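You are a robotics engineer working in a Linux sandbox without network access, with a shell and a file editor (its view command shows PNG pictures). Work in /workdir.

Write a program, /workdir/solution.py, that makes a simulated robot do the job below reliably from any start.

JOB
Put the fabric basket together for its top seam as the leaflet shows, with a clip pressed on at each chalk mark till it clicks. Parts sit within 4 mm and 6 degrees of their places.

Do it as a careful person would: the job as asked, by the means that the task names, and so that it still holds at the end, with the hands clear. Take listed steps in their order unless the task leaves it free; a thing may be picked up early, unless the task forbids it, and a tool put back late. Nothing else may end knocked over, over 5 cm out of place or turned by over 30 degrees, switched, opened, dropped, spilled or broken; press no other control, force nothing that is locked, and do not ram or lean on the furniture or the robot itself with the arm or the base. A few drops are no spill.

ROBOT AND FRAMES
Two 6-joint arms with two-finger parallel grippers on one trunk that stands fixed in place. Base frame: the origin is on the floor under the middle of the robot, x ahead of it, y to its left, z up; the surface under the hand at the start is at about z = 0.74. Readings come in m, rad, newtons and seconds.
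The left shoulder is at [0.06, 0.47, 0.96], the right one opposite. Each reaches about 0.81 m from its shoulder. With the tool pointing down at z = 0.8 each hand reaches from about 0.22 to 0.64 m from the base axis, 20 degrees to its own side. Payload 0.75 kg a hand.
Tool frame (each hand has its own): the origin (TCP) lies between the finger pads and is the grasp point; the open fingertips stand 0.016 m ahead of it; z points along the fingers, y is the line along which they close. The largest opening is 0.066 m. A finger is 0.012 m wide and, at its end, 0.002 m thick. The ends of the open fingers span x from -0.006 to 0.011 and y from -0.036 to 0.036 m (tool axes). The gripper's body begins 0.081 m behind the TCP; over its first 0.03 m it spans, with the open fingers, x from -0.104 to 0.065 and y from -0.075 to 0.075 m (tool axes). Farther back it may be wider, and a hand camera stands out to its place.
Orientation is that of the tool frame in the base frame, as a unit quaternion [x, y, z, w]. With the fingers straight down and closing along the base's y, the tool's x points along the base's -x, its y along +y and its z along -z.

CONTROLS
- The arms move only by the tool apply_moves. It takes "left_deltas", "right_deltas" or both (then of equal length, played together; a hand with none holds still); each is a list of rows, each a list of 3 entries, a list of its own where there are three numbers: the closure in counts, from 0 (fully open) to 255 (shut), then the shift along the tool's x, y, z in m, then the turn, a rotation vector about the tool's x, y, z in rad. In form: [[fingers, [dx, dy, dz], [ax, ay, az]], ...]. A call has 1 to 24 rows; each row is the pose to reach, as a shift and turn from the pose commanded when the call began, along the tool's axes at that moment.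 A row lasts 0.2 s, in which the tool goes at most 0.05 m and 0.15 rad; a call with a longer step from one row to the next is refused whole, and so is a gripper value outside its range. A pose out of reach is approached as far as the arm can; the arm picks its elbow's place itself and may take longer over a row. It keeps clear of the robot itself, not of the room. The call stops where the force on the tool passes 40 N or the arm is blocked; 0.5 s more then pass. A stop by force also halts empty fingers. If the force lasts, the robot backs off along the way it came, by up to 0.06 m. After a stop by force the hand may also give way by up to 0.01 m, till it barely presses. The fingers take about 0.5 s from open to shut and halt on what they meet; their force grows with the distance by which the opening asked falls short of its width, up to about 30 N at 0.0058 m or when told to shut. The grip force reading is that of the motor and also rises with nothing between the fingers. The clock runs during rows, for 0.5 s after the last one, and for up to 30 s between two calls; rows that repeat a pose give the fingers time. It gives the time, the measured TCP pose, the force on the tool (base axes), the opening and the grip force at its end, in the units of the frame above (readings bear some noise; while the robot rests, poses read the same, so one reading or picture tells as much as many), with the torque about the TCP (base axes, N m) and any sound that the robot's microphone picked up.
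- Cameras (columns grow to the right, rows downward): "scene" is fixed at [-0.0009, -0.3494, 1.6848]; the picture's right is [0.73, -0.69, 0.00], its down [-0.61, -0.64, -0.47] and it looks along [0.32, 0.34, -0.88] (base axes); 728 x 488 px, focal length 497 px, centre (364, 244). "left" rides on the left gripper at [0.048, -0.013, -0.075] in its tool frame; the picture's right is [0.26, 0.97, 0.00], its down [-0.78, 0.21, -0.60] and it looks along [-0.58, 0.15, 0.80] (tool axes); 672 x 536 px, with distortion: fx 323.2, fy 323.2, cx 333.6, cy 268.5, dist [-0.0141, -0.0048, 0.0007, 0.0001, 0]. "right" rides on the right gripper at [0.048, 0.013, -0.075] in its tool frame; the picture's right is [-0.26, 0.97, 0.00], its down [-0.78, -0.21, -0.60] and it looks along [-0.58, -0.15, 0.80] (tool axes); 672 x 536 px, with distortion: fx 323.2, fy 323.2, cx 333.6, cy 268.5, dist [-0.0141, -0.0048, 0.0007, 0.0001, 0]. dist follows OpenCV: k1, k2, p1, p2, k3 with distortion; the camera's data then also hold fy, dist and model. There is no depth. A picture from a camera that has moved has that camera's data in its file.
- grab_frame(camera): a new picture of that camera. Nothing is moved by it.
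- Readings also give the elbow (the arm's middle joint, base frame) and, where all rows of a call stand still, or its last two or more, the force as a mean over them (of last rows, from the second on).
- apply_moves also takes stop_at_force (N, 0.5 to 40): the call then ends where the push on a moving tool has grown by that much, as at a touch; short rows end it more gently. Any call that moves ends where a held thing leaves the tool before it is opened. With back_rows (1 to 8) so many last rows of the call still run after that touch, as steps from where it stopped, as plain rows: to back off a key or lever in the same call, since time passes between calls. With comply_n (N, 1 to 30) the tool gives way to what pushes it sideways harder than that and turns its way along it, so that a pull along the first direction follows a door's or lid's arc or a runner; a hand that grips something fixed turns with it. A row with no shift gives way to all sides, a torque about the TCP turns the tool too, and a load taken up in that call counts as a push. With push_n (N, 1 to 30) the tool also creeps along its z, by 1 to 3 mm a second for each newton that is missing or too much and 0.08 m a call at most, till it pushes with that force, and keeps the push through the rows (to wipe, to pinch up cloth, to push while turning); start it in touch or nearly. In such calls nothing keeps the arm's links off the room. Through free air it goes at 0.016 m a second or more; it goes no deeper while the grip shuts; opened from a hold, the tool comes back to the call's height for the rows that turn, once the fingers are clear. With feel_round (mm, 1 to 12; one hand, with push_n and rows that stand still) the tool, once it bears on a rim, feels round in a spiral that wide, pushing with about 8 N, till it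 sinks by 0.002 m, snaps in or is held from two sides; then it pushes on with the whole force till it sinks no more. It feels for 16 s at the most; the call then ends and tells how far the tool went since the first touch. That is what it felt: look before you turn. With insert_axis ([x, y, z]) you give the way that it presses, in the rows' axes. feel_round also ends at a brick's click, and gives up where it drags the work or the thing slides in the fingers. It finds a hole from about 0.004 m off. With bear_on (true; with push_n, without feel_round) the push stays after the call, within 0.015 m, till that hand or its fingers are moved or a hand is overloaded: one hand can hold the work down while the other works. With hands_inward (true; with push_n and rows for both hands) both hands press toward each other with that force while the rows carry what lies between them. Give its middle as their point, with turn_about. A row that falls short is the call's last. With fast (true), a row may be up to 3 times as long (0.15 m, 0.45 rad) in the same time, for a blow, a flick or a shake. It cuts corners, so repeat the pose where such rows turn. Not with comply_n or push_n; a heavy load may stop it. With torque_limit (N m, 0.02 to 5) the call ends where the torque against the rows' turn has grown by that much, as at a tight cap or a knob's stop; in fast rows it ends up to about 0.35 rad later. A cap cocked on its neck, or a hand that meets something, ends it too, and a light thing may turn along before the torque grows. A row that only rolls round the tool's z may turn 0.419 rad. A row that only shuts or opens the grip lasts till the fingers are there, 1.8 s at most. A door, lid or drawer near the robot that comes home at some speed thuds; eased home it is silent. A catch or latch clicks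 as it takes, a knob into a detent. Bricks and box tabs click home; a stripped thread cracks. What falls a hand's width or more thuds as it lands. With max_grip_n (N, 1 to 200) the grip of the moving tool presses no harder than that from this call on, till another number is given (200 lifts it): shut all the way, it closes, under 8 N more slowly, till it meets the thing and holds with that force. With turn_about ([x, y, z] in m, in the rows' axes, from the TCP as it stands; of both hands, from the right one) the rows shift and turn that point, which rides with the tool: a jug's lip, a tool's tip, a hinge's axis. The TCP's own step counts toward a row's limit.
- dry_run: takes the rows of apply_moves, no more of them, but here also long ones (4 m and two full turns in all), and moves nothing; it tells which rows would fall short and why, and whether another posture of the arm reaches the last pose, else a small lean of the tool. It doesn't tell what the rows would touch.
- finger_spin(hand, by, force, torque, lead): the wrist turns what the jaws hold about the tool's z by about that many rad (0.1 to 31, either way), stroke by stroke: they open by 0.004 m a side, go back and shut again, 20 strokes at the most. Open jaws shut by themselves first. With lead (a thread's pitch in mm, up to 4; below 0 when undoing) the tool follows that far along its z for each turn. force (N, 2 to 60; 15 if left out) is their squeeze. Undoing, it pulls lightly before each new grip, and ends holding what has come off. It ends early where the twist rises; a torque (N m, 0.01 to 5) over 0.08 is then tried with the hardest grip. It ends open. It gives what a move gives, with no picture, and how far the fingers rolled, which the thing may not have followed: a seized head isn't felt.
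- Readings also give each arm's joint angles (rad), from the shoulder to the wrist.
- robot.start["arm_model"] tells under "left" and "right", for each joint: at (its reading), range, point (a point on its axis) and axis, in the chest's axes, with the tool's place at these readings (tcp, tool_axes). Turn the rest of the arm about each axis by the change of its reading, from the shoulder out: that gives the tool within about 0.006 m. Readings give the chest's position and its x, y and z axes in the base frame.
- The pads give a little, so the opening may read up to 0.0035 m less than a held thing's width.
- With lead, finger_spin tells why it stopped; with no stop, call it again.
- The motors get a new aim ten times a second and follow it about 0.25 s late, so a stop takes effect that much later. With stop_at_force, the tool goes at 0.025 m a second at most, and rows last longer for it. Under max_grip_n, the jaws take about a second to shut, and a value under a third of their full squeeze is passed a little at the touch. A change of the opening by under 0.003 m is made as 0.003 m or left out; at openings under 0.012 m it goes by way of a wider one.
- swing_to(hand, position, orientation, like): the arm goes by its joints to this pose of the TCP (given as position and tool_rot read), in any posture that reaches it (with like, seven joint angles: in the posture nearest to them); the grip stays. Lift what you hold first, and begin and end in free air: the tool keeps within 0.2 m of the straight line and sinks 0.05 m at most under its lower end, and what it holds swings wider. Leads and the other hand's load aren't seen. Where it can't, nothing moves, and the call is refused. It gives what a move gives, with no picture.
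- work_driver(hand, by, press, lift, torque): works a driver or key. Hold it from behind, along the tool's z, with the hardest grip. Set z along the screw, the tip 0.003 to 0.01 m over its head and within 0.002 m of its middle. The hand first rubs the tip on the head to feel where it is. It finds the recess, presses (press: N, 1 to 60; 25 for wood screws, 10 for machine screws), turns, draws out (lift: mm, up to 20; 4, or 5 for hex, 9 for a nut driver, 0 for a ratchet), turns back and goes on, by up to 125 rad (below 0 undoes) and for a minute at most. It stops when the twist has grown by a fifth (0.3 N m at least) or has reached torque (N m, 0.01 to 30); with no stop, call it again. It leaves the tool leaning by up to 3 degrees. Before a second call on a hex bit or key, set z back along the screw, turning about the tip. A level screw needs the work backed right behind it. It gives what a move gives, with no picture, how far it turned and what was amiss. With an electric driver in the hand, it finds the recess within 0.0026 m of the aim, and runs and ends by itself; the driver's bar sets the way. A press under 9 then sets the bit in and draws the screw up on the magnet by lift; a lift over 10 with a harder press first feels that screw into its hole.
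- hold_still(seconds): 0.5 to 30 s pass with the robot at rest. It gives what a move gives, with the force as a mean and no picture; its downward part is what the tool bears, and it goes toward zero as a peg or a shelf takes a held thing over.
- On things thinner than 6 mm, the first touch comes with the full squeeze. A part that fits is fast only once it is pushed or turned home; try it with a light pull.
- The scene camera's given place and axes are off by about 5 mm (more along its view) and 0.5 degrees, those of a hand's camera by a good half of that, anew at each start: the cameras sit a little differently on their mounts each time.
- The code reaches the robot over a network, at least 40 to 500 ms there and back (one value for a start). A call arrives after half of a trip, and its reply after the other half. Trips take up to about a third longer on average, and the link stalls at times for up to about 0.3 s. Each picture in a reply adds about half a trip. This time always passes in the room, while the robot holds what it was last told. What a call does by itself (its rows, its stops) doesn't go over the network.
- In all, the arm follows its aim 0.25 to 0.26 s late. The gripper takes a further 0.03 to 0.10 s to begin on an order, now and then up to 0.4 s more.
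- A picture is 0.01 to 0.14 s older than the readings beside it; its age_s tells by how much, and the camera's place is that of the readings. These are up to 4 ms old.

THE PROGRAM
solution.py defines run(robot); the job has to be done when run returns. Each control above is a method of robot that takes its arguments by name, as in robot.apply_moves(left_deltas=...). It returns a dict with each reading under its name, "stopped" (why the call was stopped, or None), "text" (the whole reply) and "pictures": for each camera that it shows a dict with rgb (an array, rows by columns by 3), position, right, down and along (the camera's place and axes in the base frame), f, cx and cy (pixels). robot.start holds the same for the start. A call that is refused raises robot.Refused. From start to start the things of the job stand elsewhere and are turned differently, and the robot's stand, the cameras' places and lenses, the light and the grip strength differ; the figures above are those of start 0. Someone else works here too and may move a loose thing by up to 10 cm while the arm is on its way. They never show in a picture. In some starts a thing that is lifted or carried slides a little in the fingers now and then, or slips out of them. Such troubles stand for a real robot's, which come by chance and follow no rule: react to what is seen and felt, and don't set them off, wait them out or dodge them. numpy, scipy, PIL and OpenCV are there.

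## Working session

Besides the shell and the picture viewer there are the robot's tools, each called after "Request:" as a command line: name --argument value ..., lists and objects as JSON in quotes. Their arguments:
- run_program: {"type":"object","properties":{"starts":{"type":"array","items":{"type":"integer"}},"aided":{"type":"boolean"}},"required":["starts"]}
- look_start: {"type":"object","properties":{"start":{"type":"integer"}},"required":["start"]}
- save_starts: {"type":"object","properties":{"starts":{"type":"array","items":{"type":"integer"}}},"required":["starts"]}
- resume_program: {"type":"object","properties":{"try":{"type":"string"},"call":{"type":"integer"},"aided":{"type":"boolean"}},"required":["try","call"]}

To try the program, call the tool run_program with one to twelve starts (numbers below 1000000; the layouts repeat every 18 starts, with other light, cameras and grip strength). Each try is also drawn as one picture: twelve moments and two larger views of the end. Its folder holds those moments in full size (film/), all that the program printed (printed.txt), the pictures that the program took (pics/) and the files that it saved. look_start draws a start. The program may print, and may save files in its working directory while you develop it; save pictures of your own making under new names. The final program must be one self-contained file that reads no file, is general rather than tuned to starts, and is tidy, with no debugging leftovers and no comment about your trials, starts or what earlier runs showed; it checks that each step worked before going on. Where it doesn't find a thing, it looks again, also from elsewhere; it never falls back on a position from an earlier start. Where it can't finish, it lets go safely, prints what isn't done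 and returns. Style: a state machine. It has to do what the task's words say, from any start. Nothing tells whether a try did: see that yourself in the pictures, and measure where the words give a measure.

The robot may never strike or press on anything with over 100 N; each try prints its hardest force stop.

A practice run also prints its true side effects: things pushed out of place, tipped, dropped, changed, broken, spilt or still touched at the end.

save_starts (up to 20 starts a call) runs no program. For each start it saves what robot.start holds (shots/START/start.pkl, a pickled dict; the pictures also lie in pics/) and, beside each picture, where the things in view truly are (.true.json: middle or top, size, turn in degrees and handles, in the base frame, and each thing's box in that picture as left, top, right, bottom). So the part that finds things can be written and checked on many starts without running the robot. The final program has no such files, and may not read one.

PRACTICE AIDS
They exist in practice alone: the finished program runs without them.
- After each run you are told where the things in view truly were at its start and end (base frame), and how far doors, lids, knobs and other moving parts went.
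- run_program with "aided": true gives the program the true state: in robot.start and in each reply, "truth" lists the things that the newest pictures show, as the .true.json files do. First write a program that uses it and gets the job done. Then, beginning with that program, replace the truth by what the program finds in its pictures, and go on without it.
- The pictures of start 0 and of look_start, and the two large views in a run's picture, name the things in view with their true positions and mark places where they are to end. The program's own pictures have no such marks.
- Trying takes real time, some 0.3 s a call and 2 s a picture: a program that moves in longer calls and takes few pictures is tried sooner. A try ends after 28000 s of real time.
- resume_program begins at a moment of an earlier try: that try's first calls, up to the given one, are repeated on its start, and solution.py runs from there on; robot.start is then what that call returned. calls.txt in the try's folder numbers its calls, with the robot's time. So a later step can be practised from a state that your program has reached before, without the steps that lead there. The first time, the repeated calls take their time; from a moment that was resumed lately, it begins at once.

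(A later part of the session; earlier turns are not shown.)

```bash
cd /workdir; sed -n 421,820p src/g_job.py
```

```text
    def sheet_plans(self, sheet, pose, basket, leeway):
        """Grips from which the camera sees the sheet's leading corner, each with its way round in the wall; the best first."""
        arm, options = self.right, []
        obstacles = [(SIDE_WALL, flat(*self.place['rack'].p))]
        for tilt, extra in product((0, 10, 20, 28, 35), (0, 0.0008)):
            lead = 0.036 + (0.0018 + extra) * tilt * (sheet.height + 0.085) / 0.177
            along = max(sheet.length / 2 - lead, -0.022 if sheet.model is HANDLE else 0.02 - sheet.length / 2)
            hold = pinch([along, 0, sheet.height - 0.003 - 10 * along ** 2 * (sheet.model is HANDLE)], 0, rad(tilt))
            for start, wall in product((pose, pose * HALF_TURN), (sheet.wall, sheet.wall * HALF_TURN)):
                end = basket * wall * Pose([0, 0, RIM]) * hold
                room = arm.leeway(start * hold, (start * hold).shifted(0, 0, 0.035),
                                  end.shifted(0, 0, 0.03), end.shifted(0, 0, max(0.02 - sheet.height, sheet.level - RIM)))
                if room > leeway and clearance(end, AJAR, obstacles) > 0:
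                    options.append((min(room, 0.18) - (0.003 + extra) * tilt, start, hold, wall))
        return [option[1:] for option in sorted(options, key=lambda option: -option[0])]

    def take_sheet(self):
        arm, sheet = self.right, self.scene.sheets[0]
        arm.fingers(OPEN)
        if self.setbacks:
            self.locate(arm, RACK_PART, 0.3)
        shot = arm.look_at((self.place['rack'] * sheet.in_rack)([0, 0, 0.6 * sheet.height]), 0.23, 20 * (self.setbacks % 3), 35)
        rack = fit_outline(shot, RACK, self.place['rack'], (0.004, 0.004, 0.002, 0.006, 0.006, 0.02), (12, 5), self.scene.waiting())
        log('  rack', f'{rack.share:.2f}', rack.count, pv(self.place['rack'].inv() * rack.pose))  #D
        self.place['rack'] = upright(rack.pose, TABLE)
        slot = rack.pose * sheet.in_rack
        fit = fit_outline(shot, sheet.model, slot, (0.006, 0.001, 0.001, 0.03, 0.005, 0.006), (16, 6),
                          self.scene.waiting()[1:] + [(RACK, rack.pose)], pivot=(0, 0, 0.01))
        log('  sheet', f'{fit.share:.2f}', fit.count, pv(slot.inv() * fit.pose))  #D
        draw(shot, [rack, fit], 'sheet')  #D
        if rack.share < 0.45 or fit.share < 0.45:
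            raise Setback(f'the {sheet.name} is not in its slot')
        pose = upright(slot * Pose(slot.inv()(fit.pose([0, 0, 0.01])) * [1, 0.5, 0]))
        plans = self.sheet_plans(sheet, pose, self.place['shell'], -0.04)
        if not plans:
            raise Blocked(f'the {sheet.name} is out of reach')
        pose, hold, self.target = plans[0]
        arm.fingers(0.03)
        arm.travel(arm.raised(pose * hold, (pose * hold).p[2] + 0.04))
        self.grasp(arm, sheet.model, pose, hold, 0.002)
        got = arm.held.inv()
        arm.held = Pose(got.p * [1, 0, 1], ry(turn_of(got.R @ hold.R.T)[1]) @ hold.R).inv()
        arm.rise(0.035, 0.006)
        log('      lifted', (arm.now.p - arm.goal.p) * 1000, arm.force)  #D
        return 'put_sheet'

    def see_gap(self, shot):
        """Refits the basket to the part of its rim where the held sheet's leading corner goes."""
        arm, sheet = self.right, self.scene.sheets[0]
        spot = self.target([sheet.length / 2 - 0.0006 * slope(arm.held), 0, RIM])
        fit = match_rim(shot, self.place['shell'], spot, [(arm.load, arm.now * arm.held)])
        log('  gap', f'{fit.share:.2f}', fit.count, self.target.R.T @ (self.place['shell'].inv() * fit.pose).p * 1000)  #D
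        draw(shot, [Fit(arm.now * arm.held), fit], 'over')  #D
        if fit.share > 0.6 and fit.count > 12:
            self.place['shell'] = fit.pose

    def over_gap(self, ahead, height, out=0.0, lift=0.01, sway=0.0):
        """The tool pose that has the held sheet's leading corner at a place over its gap, and its other end lifted."""
        sheet = self.scene.sheets[0]
        out += (0, 0, 0.0008, -0.0008)[self.setbacks % 4]
        corner = Pose([sheet.length / 2 + ahead, out, RIM + height], rz(sway) @ ry(lift / sheet.length))
        return self.place['shell'] * self.target * corner * sheet.corner.inv() * self.right.held.inv()

    def off_gap(self):
        """How far the held sheet's leading corner lies to the side of where it should."""
        arm, corner = self.right, (self.right.held * self.scene.sheets[0].corner).p
        off = (self.over_gap(0, 0)(corner) - arm.now(corner)) @ (self.place['shell'] * self.target).R
        log('   miss', off * 1000)  #D
        return abs(off[1])

    def put_sheet(self):
        """Lines the tilted sheet's leading corner up over its gap."""
        arm, sheet = self.right, self.scene.sheets[0]

        def arrive(*where):
            across = np.diag([0.3, 1, 0.3]) @ (self.place['shell'] * self.target).R.T
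            arm.arrive(self.over_gap(*where), (arm.held * sheet.corner).p, 0.0004, across, 0.018, 4)
            return arm.look()

        arm.travel(self.over_gap(-0.003, 0.02, 0.04 * np.sign(self.target.inv().p[1])), 0.03)
        shot = arm.look()
        self.basket_in(shot, arm)
        self.see_held(arm, shot, SHEET_PLAY)
        shot = arrive(-0.003, 0.007, 0.011)
        self.see_held(arm, shot, SHEET_PLAY, False)
        self.see_gap(shot)
        for _ in range(3):
            self.see_gap(arrive(-0.003, 0.003))
            if self.off_gap() < 0.0006:
                break
        return 'lower_sheet'

    def lower_sheet(self):
        """The sheet goes in by its leading corner, slides up to the rib there, and is set level.

        A handle sways meanwhile, so that its second leg finds the gap.
        """
        arm, sheet = self.right, self.scene.sheets[0]
        arm.sink(arm.goal.shifted(0, 0, -0.008), step=0.0015)
        arm.line(self.over_gap(0.0015, -0.006), step=0.0015)
        if sheet.model is HANDLE:
            arm.line(*(self.over_gap(0.0015, -0.0065 - 0.0004 * i, sway=0.03 * np.sin(i * np.pi / 6)) for i in range(1, 25)))
        arm.sink(self.over_gap(0.0015, -0.02), step=0.0015)
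        shot = arm.look()
        self.see_gap(shot)
        if self.see_held(arm, shot, SHEET_PLAY, False) > rad(2) or self.off_gap() > 0.003:
            raise Blocked(f'the {sheet.name} has missed its gap')
        depth = self.lowest(lambda d: self.over_gap(0, -d, lift=0), np.arange(RIM - sheet.level - 0.002, 0, -0.001))
        arm.sink(self.over_gap(0, -0.022, lift=0), self.over_gap(0, -depth, lift=0), step=0.004, stop_at_force=14)
        if sheet.model is not HANDLE:
            self.let_sink(arm)
        arm.fingers(AJAR)
        self.withdraw(arm)
        return 'check_sheet'

    def check_sheet(self):
        arm, sheet = self.right, self.scene.sheets[0]
        if sheet.model is HANDLE:
            basket = self.place['shell']
            home = basket * sheet.home
            shot = arm.look_at(home([0, 0, 0.05]), 0.22, 0, 45)
            basket = self.basket_in(shot, arm).pose
            home = basket * sheet.home
            fit = fit_outline(shot, HANDLE, home, (0.002, 0.0005, 0.004, 0.03, 0.05, 0.005), (14, 6), [(BASKET, basket)], pivot=(0, 0, 0.03))
            log('  check', f'{fit.share:.2f}', fit.count, pv(home.inv() * fit.pose))  #D
            draw(shot, [fit], 'check')  #D
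        else: draw(arm.look(), [], 'after')  #D
        tell('stiff', 'handle', 'shell')  #D
        self.scene.fitted.append((sheet.model, sheet.home))
        self.scene.sheets.pop(0)
        self.scene.spots.clear()
        return self.next_step()

    # ------------------------------------------------------------ states: clips

    def see_clips(self, point, distance, swing):
        """Looks at a part of the table and notes the loose clips there."""
        scene, shot = self.scene, self.right.look_at(point, distance, swing, 15)
        fast = np.array([pose(CLIP_MIDDLE) for model, pose in scene.fittings(self.place['shell']) if model is CLIP] + [[0, 0, 0]])
        for spot in green_spots(shot):
            x, y, _ = self.place['rack'].inv()(spot)
            on_rim = np.linalg.norm(np.cross(fast - shot.camera.p, unit(spot - shot.camera.p)), axis=1).min() < 0.022
            if -0.25 < x < 0.17 and -0.43 < y < 0.4 and not on_rim and shot.sample(shot.free, shot.project(spot[None]))[0]:
                if all(np.linalg.norm(spot - p) > 0.018 for p in scene.spots):
                    scene.spots.append(spot)
        log('  spots', np.round(np.array(scene.spots).reshape(-1, 3)[:, :2] * 1000).tolist())  #D
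        draw(shot, [], 'spots')  #D

    def find_clips(self):
        scene, rack = self.scene, self.place['rack']
        self.right.fingers(OPEN)
        self.locate(self.right, RACK_PART, 0.3)
        scene.spots.clear()
        for x, y in ((-0.07, 0.13), (-0.07, -0.1), (-0.1, -0.3), (0.06, 0.2), (0.06, -0.05), (0.0, -0.27)):
            self.see_clips(rack([x, y, 0.02]), 0.28, 40 * (self.setbacks % 3))
            if len(scene.spots) >= len(scene.seats):
                break
        if not scene.spots:
            raise Setback('no loose clip is found')
        scene.spots.sort(key=lambda p: np.linalg.norm(p - self.place['shell'].p))
        return 'take_clip' if scene.on_bench else 'choose_bench'

    def way_to(self, tool, obstacles, spare=0.0):
        """The pose, set off to a side if need be, from which the fingers can close on a clip; none without room."""
        if abs(tool.R[2, 1]) > 0.2 or slope(tool) > 56 or self.right.leeway(tool, tool.shifted(0, 0, 0.03)) < 0.03:
            return None
        return next((t for t in (tool * Pose([0, y, 0]) for y in (0, 0.003, -0.003)) if clearance(t, AJAR, obstacles) > spare), None)

    def seat_for(self, hold, obstacles):
        """The next seat, the way round that suits a grip best; none for a grip that can't press the clip on."""
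        if abs(hold.R[1, 1]) < 0.9 or slope(hold) > 28 or not self.scene.on_bench:
            return None
        seats = [self.scene.seats[0] * flip for flip in FLIPS]
        tools = [self.place['shell'] * seat * hold for seat in seats]
        merits = [min(self.right.leeway(tool, tool.shifted(0, 0, 0.045)) / 10, clearance(tool, AJAR, obstacles) + 0.003) for tool in tools]
        return seats[np.argmax(merits)] if max(merits) > 0 else None

    def free_places(self, near):
        """Places on the table and the rack where a clip can be put down, the best first."""
        rack, basket = self.place['rack'], self.place['shell']
        table = [(x, y, 0) for x in np.arange(-0.15, 0.06, 0.025) for y in (0.185, 0.21, -0.185, -0.22, -0.26, -0.3)]
        lanes = [(x, y, 0.008) for x in (-0.078, -0.02) for y in np.arange(-0.1, 0.11, 0.025)]
        places = [p for p in rack(table + lanes) if all(np.linalg.norm((p - q)[:2]) > 0.04 for q in self.scene.spots if q is not near)
                  and all((np.abs(b.inv()(p)[:2]) > [0.13, 0.105]).any() for b in (basket, self.bench))]
        return sorted(places, key=lambda p: np.linalg.norm((p - near)[:2]) + 20 * (p[2] - TABLE) + 3 * max(0, rack.p[0] - 0.12 - p[0]))

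    def rest_for(self, hold, attitude, obstacles, near):
        """A pose in which a clip in this grip can be put down, and from which it can be taken on."""
        turns = [ATTITUDES[attitude] * flip for flip in FLIPS]
        turns = [t for t in turns if abs((t * hold).R[2, 1]) < 0.2 and slope(t * hold) < 56]
        onward = [g for g in CLIP_GRIPS if round(slope(g)) == (0 if attitude == 'upright' else 45)
                  and (attitude != 'upright' or abs(g.R[1, 1]) > 0.9)]
        for place in self.free_places(near)[:25] if turns else ():
            poses = [flat(*place, yaw) * t for yaw in rad(np.arange(0, 360, 15)) for t in turns]
            for pose in sorted(poses, key=lambda p: -self.right.leeway(p * hold))[:10]:
                if self.way_to(pose * hold, obstacles) and any(self.way_to(pose * g, obstacles) for g in onward):
                    return pose
        return None

    def clip_plan(self, pose, spot):
        """The grip that brings a loose clip nearest to being pressed on, and the pose from which the fingers close."""
        arm, obstacles = self.right, self.scene.obstacles(self.right, spot)
        for spare in (0, -0.003):
            ways = [(hold, self.way_to(pose * hold, obstacles, spare)) for hold in CLIP_GRIPS]
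            plans = sorted(((hold, pose.inv() * way) for hold, way in ways if way), key=lambda plan: (
                max(slope(pose * plan[0]), slope(plan[0]) - 7) + 100 * max(0, 0.15 - arm.leeway(pose * plan[0]))
                + 4000 * plan[0].apart(plan[1])[0]))
            plan = next((p for p in plans if slope(p[0]) < 21 and self.seat_for(p[0], obstacles)), None)
            for attitude in ('upright', 'on its side', 'on a leg'):
                plan = plan or next((p for p in plans if self.rest_for(p[0], attitude, obstacles, spot)), None)
            if plan:
                return plan
        raise Setback('there is no room to take this clip')

    def take_clip(self):
        arm, scene, rack = self.right, self.scene, self.place['rack']
        if not scene.spots:
            return 'find_clips'
        spot = scene.spots[0]
        scene.spots.append(scene.spots.pop(0))
        arm.fingers(OPEN)
        shots = [arm.look_at(spot, 0.15, swing + 30 * (self.setbacks % 3), 45) for swing in (-40, 40)]
        hiding = [(RACK, rack), (BASKET_BULK, self.place['shell'])]
        clip = match_clip(shots, spot, rack, hiding)
        for shot in shots: draw(shot, [], 'clip')  #D
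        log('  clip', clip.attitude, pp(clip.base), f'{clip.share:.2f}')  #D
        if clip.share < 0.6:
            scene.spots.pop()
            raise Setback('there is no clip at this spot')
        spot[:2] = clip.middle[:2]
        hold, way = self.clip_plan(clip.pose, spot)
        log('  grip', pv(way), round(slope(clip.pose * hold)), round(slope(hold)))  #D
        arm.fingers(AJAR)
        arm.travel((clip.pose * way).shifted(0, 0, 0.028))
        shot = arm.look()
        clip = refine_clip(shot, clip, hiding, 0.006, 0)
        log('  before', pp(clip.base), f'{clip.share:.2f}')  #D
        draw(shot, [], 'before')  #D
        if clip.share < 0.55:
            raise Setback('the clip is no longer there')
        width = 0.014 if abs(hold.R[0, 1]) > 0.9 else 0.012 if slope(hold) < 21 else 0.016
        self.grasp(arm, CLIP, clip.pose, way, width, 0.022)
        arm.held = hold.inv()
        scene.spots.pop()
        arm.rise(0.028, 0.006)
        return 'carry_clip'

    def see_held_clip(self, shot):
        arm = self.right
        fit = held_clip(shot, arm.now, arm.held)
        log('  in hand', f'{fit.share:.2f}', fit.count, pv((arm.now * arm.held).inv() * fit.pose))  #D
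        if fit.share < 0.5:
            draw(shot, [fit], 'lost')  #D
            raise Setback('the clip does not sit in the hand as it should')
        arm.held = arm.now.inv() * fit.pose
        return fit

    def carry_clip(self):
        arm, obstacles = self.right, self.scene.obstacles(self.right)
        shot = arm.look()
        fit = self.see_held_clip(shot)
        draw(shot, [fit], 'held')  #D
        hold = arm.held.inv()
        self.target = self.seat_for(hold, obstacles)
        if self.target:
            return 'press_clip'
        for attitude in ('upright', 'on its side', 'on a leg'):
            self.target = self.target or self.rest_for(hold, attitude, obstacles, arm.now.p)
        if not self.target:
            raise Setback('there is no room to put this clip down')
        return 'rest_clip'

    def rest_clip(self):
        arm = self.right
        log('  rest', pp(self.target), round(slope(self.target * arm.held.inv())))  #D
        arm.travel(self.target.shifted(0, 0, 0.025) * arm.held.inv())
        shot = arm.look()
        fit = self.see_held_clip(shot)
        draw(shot, [fit], 'held')  #D
        arm.arrive(self.target.shifted(0, 0, 0.005) * arm.held.inv(), arm.held.p, 0.0015)
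        arm.line(self.target.shifted(0, 0, -0.0005) * arm.held.inv(), step=0.0015)
        log('      down', (arm.now.p - arm.goal.p) * 1000, arm.force)  #D
        arm.fingers(0.032)
        arm.rise(0.035, 0.006)
        self.scene.spots.insert(0, np.r_[self.target(CLIP_MIDDLE)[:2], TABLE + 0.021])
        return 'take_clip' if self.scene.on_bench else 'choose_bench'

    def press_clip(self):
        arm, scene = self.right, self.scene

        def tool(height):
            return (self.place['shell'] * self.target).shifted(0, 0, height) * arm.held.inv()

        arm.travel(tool(0.043))
        for _ in range(5):
            shot = arm.look()
            fit = self.see_held_clip(shot)
            basket = self.basket_in(shot, arm)
            draw(shot, [fit, basket], 'over')  #D
            miss = (self.place['shell'] * self.target).inv() * arm.now * arm.held
            log('   miss', pv(miss))  #D
            if (np.abs(miss.p - [0, 0, 0.023]) < [0.0013, 0.001, 0.003]).all() and miss.apart(Pose())[1] < 0.04:
                break
            arm.arrive(tool(0.023), arm.held.p, 0.0008)
        else:
            raise Setback('the clip does not come over its mark')
        arm.sink(tool(0.012), step=0.003)
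        arm.line(tool(-0.001), step=0.003)
        log('      down', (arm.now.p - arm.goal.p) * 1000, arm.force)  #D
        for force in (14, 21, 27):
            arm.press(0.6 * force, 0.85 * force, force, force)
            log('      press', force, (arm.now.p - arm.goal.p) * 1000, arm.force, arm.heard)  #D
            if 'snap' in arm.heard:
                break
        else:
            arm.press(15, 5, 0)
            raise Setback('the clip has not clicked')
        scene.fitted.append((CLIP, scene.seats.pop(0)))
        arm.press(0.5 * force, 0.2 * force, 0)
        arm.fingers(AJAR)
        arm.rise(0.035)
        return self.next_step()

    # ------------------------------------------------------------ states: setbacks and the end

    def recover(self):
        """Backs off and notes where a lost part fell; then the failed step is tried again, from its pick if need be."""
        for arm in self.scene.arms:
            if arm.load and not arm.holding:
                self.note_fall(arm.load, arm.now * arm.held)
            if not arm.holding:
                arm.fingers(max(AJAR, arm.gap))
            if arm.goal.p[2] < 1.0:
                arm.rise(0.03)
        if not any(arm.holding for arm in self.scene.arms) and self.failed in LOST:
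            return LOST[self.failed]
        self.failed = AGAIN.get(self.failed, self.failed)
        return 'find_basket' if self.failed in NEEDS_BASKET and (self.astray or self.setbacks % 3 == 0) else self.failed

    def note_fall(self, model, pose):
        if model is CLIP:
            self.scene.spots.insert(0, np.r_[pose(CLIP_MIDDLE)[:2], TABLE + 0.021])
        for part in (LINING_PART, PAD_PART, BASKET_PART):
            if model is part.model:
                self.place[part.name] = upright(pose, part.level)

    def find_basket(self):
        self.park(self.left)
        self.locate(self.right, self.scene.basket, 0.3)
        if self.left.holding:
            self.park(self.right)
        return self.failed

    def finish(self):
        for arm in self.scene.arms:
            arm.fingers(OPEN)
            self.park(arm)
        tell('clip', 'shell')  #D

    def give_up(self):
        """Puts back what a hand still holds, and gets the hands clear."""
        print('Not done:', ', '.join(self.scene.undone()) or 'parking the hands')
        for arm in self.scene.arms:
            with suppress(Setback):
                if arm.holding:
                    arm.travel(arm.raised(self.source, self.source.p[2] + 0.04))
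                    arm.line(self.source, step=0.004, stop_at_force=12)
            with suppress(Setback):
                arm.fingers(max(AJAR, arm.gap))
                self.withdraw(arm)
                self.park(arm)

    def advance(self, state):
        """Runs a state, and gives the next one."""
        self.effort += 1
        try:
            return getattr(self, state if self.setbacks < 9 and self.effort < 60 else 'give_up')()
        except Setback as trouble:
            print(f'Setback in {state}: {trouble}')
            log(f'SETBACK in {state}: {trouble}')  #D
            self.setbacks, self.astray = self.setbacks + 1, isinstance(trouble, Astray)
            if state not in ('recover', 'find_basket'):
                self.failed = state
            return 'recover'


AGAIN = {'lower_lining': 'put_insert', 'lower_pad': 'put_insert', 'lower_sheet': 'put_sheet'}
LOST = {'put_insert': 'take_insert', 'lower_lining': 'check_insert', 'lower_pad': 'check_insert', 'put_basket': 'take_basket',
        'put_sheet': 'take_sheet', 'lower_sheet': 'check_sheet', 'carry_clip': 'take_clip', 'rest_clip': 'take_clip',
        'press_clip': 'take_clip'}
NEEDS_BASKET = ('put_insert', 'put_sheet', 'check_sheet', 'press_clip')


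def run(robot):
    job, state = Job(robot), 'survey'
    job, state = dev_job(robot)  #D
    while state:
        checkpoint(job, state)  #D
        state = job.advance(state)
```

```bash
cd /workdir; cat src/a_geom.py src/c_models.py src/d_hand.py src/f_clips.py
```

```text
from contextlib import suppress
from functools import lru_cache
from itertools import product

import numpy as np
import cv2
from scipy.optimize import least_squares
from scipy.spatial.transform import Rotation

rad = np.radians
DOWN = np.diag([-1.0, 1.0, -1.0])
UP = np.array([0.0, 0.0, 1.0])


# ---------------------------------------------------------------- geometry

def turn(vector):
    return cv2.Rodrigues(np.asarray(vector, float))[0]


def turn_of(R):
    return Rotation.from_matrix(R).as_rotvec()


def rx(a):
    return turn([a, 0, 0])


def ry(a):
    return turn([0, a, 0])


def rz(a):
    return turn([0, 0, a])


def unit(v):
    return v / (np.linalg.norm(v, axis=-1, keepdims=True) + 1e-12)


def wrap(a, period=2 * np.pi):
    return (a + period / 2) % period - period / 2


class Pose:
    """A rigid placement: position p and rotation R."""

    def __init__(self, p=(0, 0, 0), R=None):
        self.p = np.array(p, float)
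        self.R = np.eye(3) if R is None else np.array(R, float)

    def __mul__(self, other):
        return Pose(self.p + self.R @ other.p, self.R @ other.R)

    def __call__(self, points):
        return np.asarray(points, float) @ self.R.T + self.p

    def inv(self):
        return Pose(-self.R.T @ self.p, self.R.T)

    def shifted(self, *d):
        return Pose(self.p + np.ravel(d), self.R)

    def turned(self, R, about):
        """Turned by R, given in the outer axes, about an outer point."""
        return Pose(about + R @ (self.p - about), R @ self.R)

    def toward(self, other, share):
        return Pose(self.p + share * (other.p - self.p),
                    self.R @ turn(share * turn_of(self.R.T @ other.R)))

    def apart(self, other):
        return np.linalg.norm(self.p - other.p), np.linalg.norm(turn_of(self.R.T @ other.R))

    @property
    def yaw(self):
        return np.arctan2(self.R[1, 0], self.R[0, 0])

    @property
    def tilt(self):
        return np.arccos(np.clip(self.R[2, 2], -1, 1))


def flat(x, y, z, yaw=0.0):
    return Pose([x, y, z], rz(yaw))


# ---------------------------------------------------------------- the parts (mm, origin under the middle)

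TABLE, BOARD, RAIL, MAT, RIM = 0.74, 0.748, 0.753, 0.748, 0.1
MARKS = (-63, -21, 21, 63)
CLIP_RAILS, SLOTS = (-108, -48), (12, 66, 116)


def add_shell(m):
    m.block((-94, -69, 0), (94, 69, 4), 'red', outline='')
    for s in (-1, 1):
        m.block((-92, s * 70, 0.4), (92, s * 67, 100), 'red', 1.4, 'x', 5)
        m.block((s * 95, -67, 0.4), (s * 92, 67, 100), 'red', 1.4, 'y', 5)
        for x in MARKS:
            m.block((x - 1.35, s * 70.4, 72), (x + 1.35, s * 66.6, 100.4), 'chalk', spacing=3)
        for t in (-1, 1):
            m.edge((s * 88.7, t * 63.7, 6), (s * 88.7, t * 63.7, 94), (s, 0, 0), (0, t, 0), 6.3, 'red')
    return m


def mouth_model():
    """The inner edge of the shell's rim, and the chalk marks on it."""
    m = Model()
    for yaw, along, out in ((0, 87, 68.5), (180, 87, 68.5), (90, 62, 93.5), (270, 62, 93.5)):
        wall = flat(0, 0, 98.6, rad(yaw))
        m.block((-along - 5, out - 1.5, -1.4), (along + 5, out + 1.5, 1.4), 'rim', outline='', place=wall)
        m.edge(wall((-along, out, 0)), wall((along, out, 0)), wall.R @ [0, -0.1, 1], wall.R @ [0, -0.1, -1], 1.4, 'rim', 3)
    for x, s in product(MARKS, (-1, 1)):
        m.block((x - 1.35, s * 70.4, 97), (x + 1.35, s * 66.6, 100.4), 'chalk', outline='y', spacing=1.3)
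    return m.done()


def add_lining(m, z=0, ribs='xyz'):
    m.block((-87, -62, z), (87, 62, z + 3), 'cloth', outline='')
    for s in (-1, 1):
        m.block((-87, s * 63.5, z), (87, s * 61, z + 96), 'cloth', 1.1, 'x', 9)
        m.block((s * 88.5, -62, z), (s * 86, 62, z + 96), 'cloth', 1.1, 'y', 9)
        for t in (-1, 1):
            m.block((s * 86.5, t * 63.5, z + 5), (s * 78.5, t * 66.5, z + 94), 'cloth', 1, ribs)
            m.block((s * 88.5, t * 61.5, z + 5), (s * 91.5, t * 53.5, z + 94), 'cloth', 1, ribs)
    return m


def add_pad(m):
    m.block((-83.5, -58.5, 0), (83.5, 58.5, 4), 'red', 1.5, 'xy', 3)
    return m.block((-13, -2, 4), (13, 2, 34), 'tab', 1, spacing=2)


def basket_model(padded):
    m = add_lining(add_shell(Model()), 4, 'xy')
    for s in (-1, 1):
        m.block((-92, s * 67, 4), (92, s * 63.5, 94), 'gap', outline='')
        m.block((s * 92, -67, 4), (s * 88.5, 67, 94), 'gap', outline='')
    if padded:
        m.block((-83.5, -58.5, 7), (83.5, 58.5, 11), 'red', outline='')
    return m.done()


def rack_model():
    m = Model(8).block((-142.5, -142.5, 0), (142.5, 142.5, 7.9), 'wood', outline='')
    m.block((-140.3, -140.3, 7.9), (140.3, 140.3, 8), 'felt', outline='xy', margin=3)
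    for x in CLIP_RAILS:
        m.block((x - 4.2, -119.5, 8), (x + 4.2, 119.5, 32), 'wood', 0.6, 'xyz', 1.5)
    for x in SLOTS:
        for s in (-1, 1):
            m.block((x + s * 1.7, -140, 8), (x + s * 9, 140, 30), 'wood', 0.6, 'y', 2)
    return m.done()


def card_model(length, height):
    return Model(2.5).block((-length / 2, -1, 0), (length / 2, 1, height), 'card', 0.2, margin=0.5).done()


def handle_model():
    m = Model(2.5)
    for s in (-1, 1):
        m.block((s * 32, -1, 0), (s * 52, 1, 52), 'strap', 0.2, 'z', 0.5)
        for t in (-1, 1):
            m.edge((s * 33, t * 0.8, 0.2), (s * 51, t * 0.8, 0.2), (0, t, 0), (0, 0, -1), 0.2, 'strap')
    for a in rad(np.arange(-85, 90, 10)):
        m.block((-4.6, -1, 32), (4.6, 1, 52), 'strap', 0.2, 'x', 1.5, 3.5, Pose([0, 0, 52], ry(a)))
    return m.done()


def clip_model(L=7, H=33, hw=6, lo=8, li=5.5, lz=19, sz=21, nz=24.5):
    m = Model(1.5).block((-L, -hw, lz), (L, hw, H), 'green', 0.1).block((-L, -lo + 1, lz), (L, lo - 1, (sz + nz) / 2), 'green', 0.1, 'z')
    for s in (-1, 1):
        m.block((-L, s * li, 3), (L, s * lo, sz), 'green', 0.1, 'xz')
        m.block((-L, s * (li + 1.2), 0), (L, s * lo, 3), 'green', 0.1)
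    return m.done()


SHELL, LINING, PAD = add_shell(Model()).done(), add_lining(Model()).done(), add_pad(Model()).done()
MOUTH, LINED, BASKET = mouth_model(), basket_model(False), basket_model(True)
RACK, CLIP, HANDLE = rack_model(), clip_model(), handle_model()
LONG_CARD, SHORT_CARD = card_model(154, 92), card_model(104, 58)


def obstacle(*blocks):
    m = Model().block(*blocks[0], 'solid', outline='z', spacing=1000)
    for low, high in blocks[1:]:
        m.block(low, high, 'solid', outline='')
    return m.done()


WALLS = [((-95, s * 61, 0), (95, s * 71, 100)) for s in (-1, 1)] + [((s * 86, -70, 0), (s * 95, 70, 100)) for s in (-1, 1)]
BASKET_BULK = obstacle(((-95, -70, 0), (95, 70, 11)), ((-15, -4, 0), (15, 4, 42)), *WALLS)
HANDLE_BULK = obstacle(((-52, -3, 0), (52, 3, 82)), ((-38, -3, 0), (38, 3, 104)))
CLIP_BULK, SPOT_BULK = obstacle(((-7, -8, 0), (7, 8, 33))), obstacle(((-14, -14, 0), (14, 14, 43)))
SHELL_BULK, MAT_BULK = obstacle(*WALLS), obstacle(((-260, -180, 0), (260, 180, 110)))
HAND_BULK = obstacle(((-106, -76, -230), (66, 76, 16)))
SIDE_WALL = obstacle(((-600, -700, 0), (600, -432, 800)))
BASE_PLATE = obstacle(((-400, -700, 0), (190, 700, 95)))
STREWN_BULK = obstacle(((-200, -190, 0), (0, 230, 46)))


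def rim_pattern(points):
    """For places (mm) on the rim's level: masks of the shell, the open gap, the lining, the marks and the rim's borders."""
    x, y = np.abs(points[..., 0]), np.abs(points[..., 1])
    out = np.hypot(np.maximum(x - 88.7, 0), np.maximum(y - 63.7, 0)) + np.minimum(np.maximum(x - 88.7, y - 63.7), 0) - 3.3
    into = 4.5 - np.hypot(np.maximum(x - 84, 0), np.maximum(y - 59, 0))
    ribs = (np.abs(x - 82.5) < 4) & (np.abs(y - 65) < 1.5) | (np.abs(x - 90) < 1.5) & (np.abs(y - 57.5) < 4)
    shell, chalk = np.abs(out - 1.5) < 1.5, np.abs(np.abs(x - 42) - 21) < 1.35
    borders = [b & (side * (x - y - 25) > 0) for b in (np.abs(out - 4) < 1, np.abs(into - 3.5) < 1) for side in (-1, 1)]
    return [shell & ~chalk, (out < 0) & (into < 0) & ~ribs, (np.abs(into - 1.25) < 1.25) | ribs, shell & chalk] + borders


def match_rim(shot, basket, spot, others, half=36, reach=12):
    """Shifts the basket till the pattern of its rim around a spot explains the picture's colours best.

    half is in mm, reach in quarters of a mm. The share of the fit is that of the colours' variance.
    """
    cells = np.arange(-4 * half, 4 * half + 1) / 4
    grid = np.stack(np.meshgrid(cells, cells, [0]), -1)[:, :, 0] + 1000 * spot
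    at = shot.project(basket(grid / 1000))
    seen = cv2.erode(shot.sample(shot.uncovered(others), at), np.ones((2 * reach + 1,) * 2)) > 0.99
    masks = [(m & seen).astype(np.float32)[reach:-reach, reach:-reach] for m in rim_pattern(grid)]
    n = np.array([m.sum() + 1e-3 for m in masks])[:, None, None]
    r, g, _ = cv2.split(shot.sample(shot.rgb, at))
    explained = total = 0
    for image in (np.maximum(r, g), np.maximum(r - g, 0)):
        sums = np.array([cv2.matchTemplate(image, m, cv2.TM_CCORR) for m in masks])
        mean = sums.sum(0) ** 2 / n.sum()
        explained += (sums ** 2 / n).sum(0) - mean
        total += cv2.matchTemplate(image ** 2, sum(masks), cv2.TM_CCORR) - mean
    shifts = lattice(reach / 4000, 0.00025, (0, 1, 0), (1, 0, 0))
    shares = (explained / (total + 1)).ravel()
    best = (shares - 4000 * (shifts ** 2).sum(1)).argmax()
    return Fit(basket * Pose(shifts[best]), shares[best], int(n[:3].min() / 16))


# ---------------------------------------------------------------- the hand as its camera sees it

def camera_mount(side):
    s = 1 if side == 'right' else -1
    u, _, v = np.linalg.svd(np.array([[-0.2565 * s, 0.9665, 0.001], [-0.7763, -0.206 * s, -0.5957],
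                                      [-0.5759, -0.153 * s, 0.803]]).T)
    return Pose([0.0483, 0.0127 * s, -0.0748], u @ v)


# A finger in mm of the tool frame, y counted outward from its pad: hulls, then three straight edges.
FINGER_HULLS = (
    [(9, 0, 14), (-2, 0, 14), (9, 1.5, 14), (-2, 1.5, 14), (14.5, 12, -14), (14, 1, -14), (-22, 4, -48), (-22, 20, -48),
     (14, 2, -48), (14, 24, -48)],
    [(x, y, z) for x, z, low, high in ((14.5, -16, 1, 12), (22, -42, 4, 24), (27.5, -48, 5, 27), (28, -54, 5, 27),
                                       (20, -64, 3, 27), (-24, -64, 3, 27)) for y in (low, high)],
    [(x, y, z) for x, z in ((19, -58), (19, -70), (-30, -58), (-30, -70)) for y in (-2, 34)])
FINGER_EDGES = (((6.5, 0, 13.6), (0.5, -0.15, 13.3), 5), ((-3.4, 0.4, 9), (-16.3, 3.8, -30), 20),
                ((9.6, 1.1, 10), (14, 10.3, -11), 20))


def hide_fingers(shot, tool, gap, margin=5):
    mask = np.zeros((shot.h, shot.w), np.uint8)
    for s in (-1, 1):
        for hull in FINGER_HULLS:
            at = shot.project(tool(np.array(hull) * [1, s, 1] / 1000 + [0, s * gap / 2, 0]))
            cv2.fillConvexPoly(mask, cv2.convexHull(np.round(at).astype(np.int32)), 1)
    mask = cv2.dilate(mask, cv2.getStructuringElement(cv2.MORPH_ELLIPSE, (2 * margin + 1,) * 2))
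    mask[:2] = mask[-2:] = mask[:, :2] = mask[:, -2:] = 1
    shot.free = (1 - mask).astype(np.float32)


def white_balance(picture, side):
    """The gains that give the open fingers their usual grey."""
    shot = Shot(picture, camera_mount(side))
    hide_fingers(shot, Pose(), 0.066, 0)
    grey = np.median(shot.rgb[cv2.erode(1 - shot.free, np.ones((15, 15))) > 0.5], 0) + 1
    return np.clip(np.array([1.06, 1, 0.97]) * grey[1] / grey, 0.85, 1.15) ** 0.8


def find_mount(picture, side, gap):
    """Where the camera sits on the hand, from the edges of the open fingers. Gives pose and share."""
    shot, nominal = Shot(picture), camera_mount(side)
    P, T, inner = [], [], []
    for s in (-1, 1):
        for a, b, n in FINGER_EDGES:
            line = np.linspace(a, b, n) * [1, s, 1] / 1000 + [0, s * gap / 2, 0]
            P.append(line)
            T.append(np.tile(line[-1] - line[0], (n, 1)))
            inner.append(np.tile([0.002, s * (gap / 2 + 0.003), -0.005], (n, 1)))
    P, T, inner = np.vstack(P), np.vstack(T), np.vstack(inner)
    spread = np.array([0.002, 0.002, 0.003, 0.007, 0.007, 0.007])
    x = np.zeros(6)

    def seen(x, points=P):
        shot.camera = Pose(nominal.p + x[:3], turn(x[3:]) @ nominal.R)
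        return shot.project(points)

    for reach in (22, 14, 8, 4, 2):
        at = seen(x)
        normal = unit((seen(x, P + 0.01 * T) - at)[:, ::-1] * [1, -1])
        normal *= np.sign(((at - seen(x, inner)) * normal).sum(1))[:, None]
        offset, clear = find_edges(shot, at, normal, [('light', -1)] * len(P), reach)
        goal = at + offset[:, None] * normal
        for width in np.geomspace(reach, max(0.2 * reach, 0.7), 5):
            miss = ((goal - seen(x)) * normal).sum(1)
            J = np.stack([((seen(x + 1e-6 * e) - seen(x)) * normal).sum(1) / 1e-6 for e in np.eye(6)], 1)
            weight = ramp(clear, 0.05, 0.3) / (1 + (miss / width) ** 2) / (1 + width) ** 2
            x = x + np.linalg.solve(J.T @ (J * weight[:, None]) + np.diag(spread ** -2),
                                    J.T @ (weight * miss) - x / spread ** 2)
    seen(x)
    return shot.camera, np.mean((np.abs(miss) < 1.5) & (clear > 0.1))


@lru_cache
def hand_points(gap):
    """Points on the hand's surface (tool frame), and the room that each of them needs."""
    sections = np.array([(16, -3, 9, 0, 2), (-14, -11, 15, 0, 12), (-48, -22, 28, 3, 27), (-78, -22, 22, 0, 32)])
    points = []
    for z in (16, 12, 8, 3, -3, -10, -20, -30, -40, -50, -64):
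        _, x0, x1, y0, y1 = (np.interp(-z, -sections[:, 0], column) for column in sections.T)
        points += [(x, s * (500 * gap + y), z) for x in np.linspace(x0, x1, 4) for y in (y0, y1) for s in (-1, 1)]
    for low, high in (((-22, -76, -102), (22, 76, -78)), ((40, -28, -92), (66, 28, -68)),
                      ((-106, -30, -140), (-48, 30, -88)), ((-32, -34, -215), (32, 34, -102))):
        box = np.stack(np.meshgrid(*(np.linspace(a, b, int((b - a) / 16) + 2) for a, b in zip(low, high))), -1).reshape(-1, 3)
        points += list(box[((box == low) | (box == high)).any(1)])
    points = np.array(points) / 1000
    return points, np.interp(-points[:, 2], (-0.016, 0.08), (0.0005, 0.006))


def clearance(pose, gap, obstacles, carried=np.zeros((0, 3))):
    """How much room (m) the hand has to spare at a pose, with the points that it carries."""
    points, need = hand_points(gap)
    points, need = pose(np.vstack([points, carried])), np.r_[need, np.zeros(len(carried))]
    room = points[:, 2] - TABLE
    for model, place in obstacles:
        local = place.inv()(points)
        near = (np.abs(local - model.bounds.mean(0)) < np.ptp(model.bounds, axis=0) / 2 + 0.03).all(1)
        if near.any():
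            room[near] = np.minimum(room[near], -model.depth_in(local[near]))
    return min(0.024, (room - need).min())


# ---------------------------------------------------------------- clips

CLIP_MIDDLE = np.array([0, 0, 0.018])
ATTITUDES = {'upright': Pose(), 'on its side': Pose([-0.018, 0, 0.007], ry(rad(90))),
             'on a leg': Pose([0, 0.018, 0.0113], rx(rad(99))), 'on its head': Pose([0, 0, 0.033], rx(np.pi))}


def green_spots(shot):
    """The places of green blobs that have about the size of a clip."""
    _, _, stats, middles = cv2.connectedComponentsWithStats((shot.colour('green') > 0.6).astype(np.uint8))
    spots = shot.on_level(middles[1:], TABLE + 0.021)
    area = stats[1:, 4] * (1000 * np.linalg.norm(spots - shot.camera.p, axis=1) / shot.f[0]) ** 2
    return spots[(area > 70) & (area < 2500)]


class Clip:
    """A loose clip: its attitude, and the level frame that it rests on."""

    def __init__(self, attitude, base, share=1.0):
        self.attitude, self.base, self.share = attitude, base, share

    @property
    def pose(self):
        return self.base * ATTITUDES[self.attitude]

    @property
    def middle(self):
        return self.pose(CLIP_MIDDLE)


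def floor_misfit(points, levels, rack):
    """For places and the levels that a clip would rest on there: 0 where the rack allows that, else 1."""
    x, y, _ = rack.inv()(points).T
    out = np.maximum(np.abs(x), np.abs(y)) - 0.1425
    astride = (np.abs(x[:, None] - np.array(CLIP_RAILS) / 1000).min(1) < 0.005) & (np.abs(y) < 0.125)
    return 1.0 - np.select([levels == TABLE, levels == BOARD], [out > -0.003, out < 0.006], astride)


def match_clip(shots, spot, rack, others, reach=0.016):
    """The clip near a spot, from its silhouettes in some pictures."""
    point = np.r_[spot[:2], TABLE + 0.02]
    kinds = [(name, yaw) for name in ATTITUDES for yaw in rad(np.arange(0, 360 if 'its side' in name or 'leg' in name else 180, 15))]
    levels = np.repeat([TABLE, BOARD, RAIL], len(lattice(reach, 0.001)))
    shifts = np.tile(lattice(reach, 0.001), (3, 1)) + (levels - BOARD)[:, None] * UP
    poses = [Clip(name, flat(*point[:2], BOARD, yaw)).pose for name, yaw in kinds]
    patches = [Patch(shot, point, 1.2, others) for shot in shots]
    scores = sum(patch.scores(CLIP, poses, shifts, 1) for patch in patches)
    scores -= 25 * len(shots) * floor_misfit(point + shifts, levels, rack)
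    found = []
    for i in np.argsort(-scores.max(1))[:6]:
        base = flat(*point[:2], BOARD, kinds[i][1]).shifted(shifts[scores[i].argmax()])
        each = [refine_clip(shot, Clip(kinds[i][0], base), others, 0.0025, 9) for shot in shots]
        each[-1].share = np.mean([clip.share for clip in each])
        yaw = np.mean([wrap(clip.base.yaw - base.yaw) for clip in each]) + base.yaw
        found.append(Clip(kinds[i][0], flat(*each[-1].base.p, yaw), each[-1].share))
    log('      match', [(c.attitude, round(np.degrees(c.base.yaw)), round(c.base.p[2] * 1000 - 740), round(float(c.share), 2)) for c in found])  #D
    return max(found, key=lambda clip: clip.share)


def refine_clip(shot, clip, others, reach, swing):
    """A clip's place and turn from one picture, within reach (m) and swing (degrees) of what is known."""
    patch = Patch(shot, clip.middle, 2, others)
    poses = [Clip(clip.attitude, clip.base * flat(0, 0, 0, a)).pose for a in rad(np.arange(-swing, swing + 1, 3))]
    pose, _ = best_match([patch], CLIP, poses, lattice(reach, 0.0005))
    return Clip(clip.attitude, pose * ATTITUDES[clip.attitude].inv(), patch.overlap(CLIP, pose))


def held_clip(shot, tool, held):
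    """Where a clip sits between the pads, which let it slide and turn only in their plane."""
    guess = tool * held
    middle, angles = guess(CLIP_MIDDLE), np.arange(-32, 33, 4)
    shifts = lattice(0.009, 0.00075, tool.R[:, 0], tool.R[:, 2])
    patch = Patch(shot, middle, 2)
    pose, _ = best_match([patch], CLIP, [guess.turned(turn(rad(a) * tool.R[:, 1]), middle) for a in angles], shifts,
                         bonus=-1500 * np.linalg.norm(shifts, axis=1) - 0.6 * np.abs(angles)[:, None])
    fit = fit_outline(shot, CLIP, pose, (0.001, 0.001, 0.001, 0.02, 0.02, 0.01), (3,), pivot=CLIP_MIDDLE)
    fit.share = patch.overlap(CLIP, fit.pose)
    return fit


FINGERTIP = np.array([0.003, 0, 0.016])


def clip_grip(closing, lean):
    """A tool pose in a clip's frame. closing 0 or 180: across its legs; lean 0: from over its head (degrees)."""
    R = rz(rad(closing)) @ ry(rad(lean)) @ DOWN
    if closing % 180:
        aim = [0, 0, 0.025] + 0.002 * R[:, 2]
    else:
        aim = [0, 0, 0.0255] if abs(lean) <= 20 else [0, 0, 0.014] + 0.002 * R[:, 2]
    return Pose(aim - R @ FINGERTIP, R)


CLIP_GRIPS = [clip_grip(closing, lean) for closing in (0, 180, 90, 270)
              for lean in (range(-115, 116, 5) if closing % 180 else range(-180, 180, 5))]


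def slope(tool):
    """How far (degrees) the fingers are from pointing straight down."""
    return 180 - np.degrees(tool.tilt)
```

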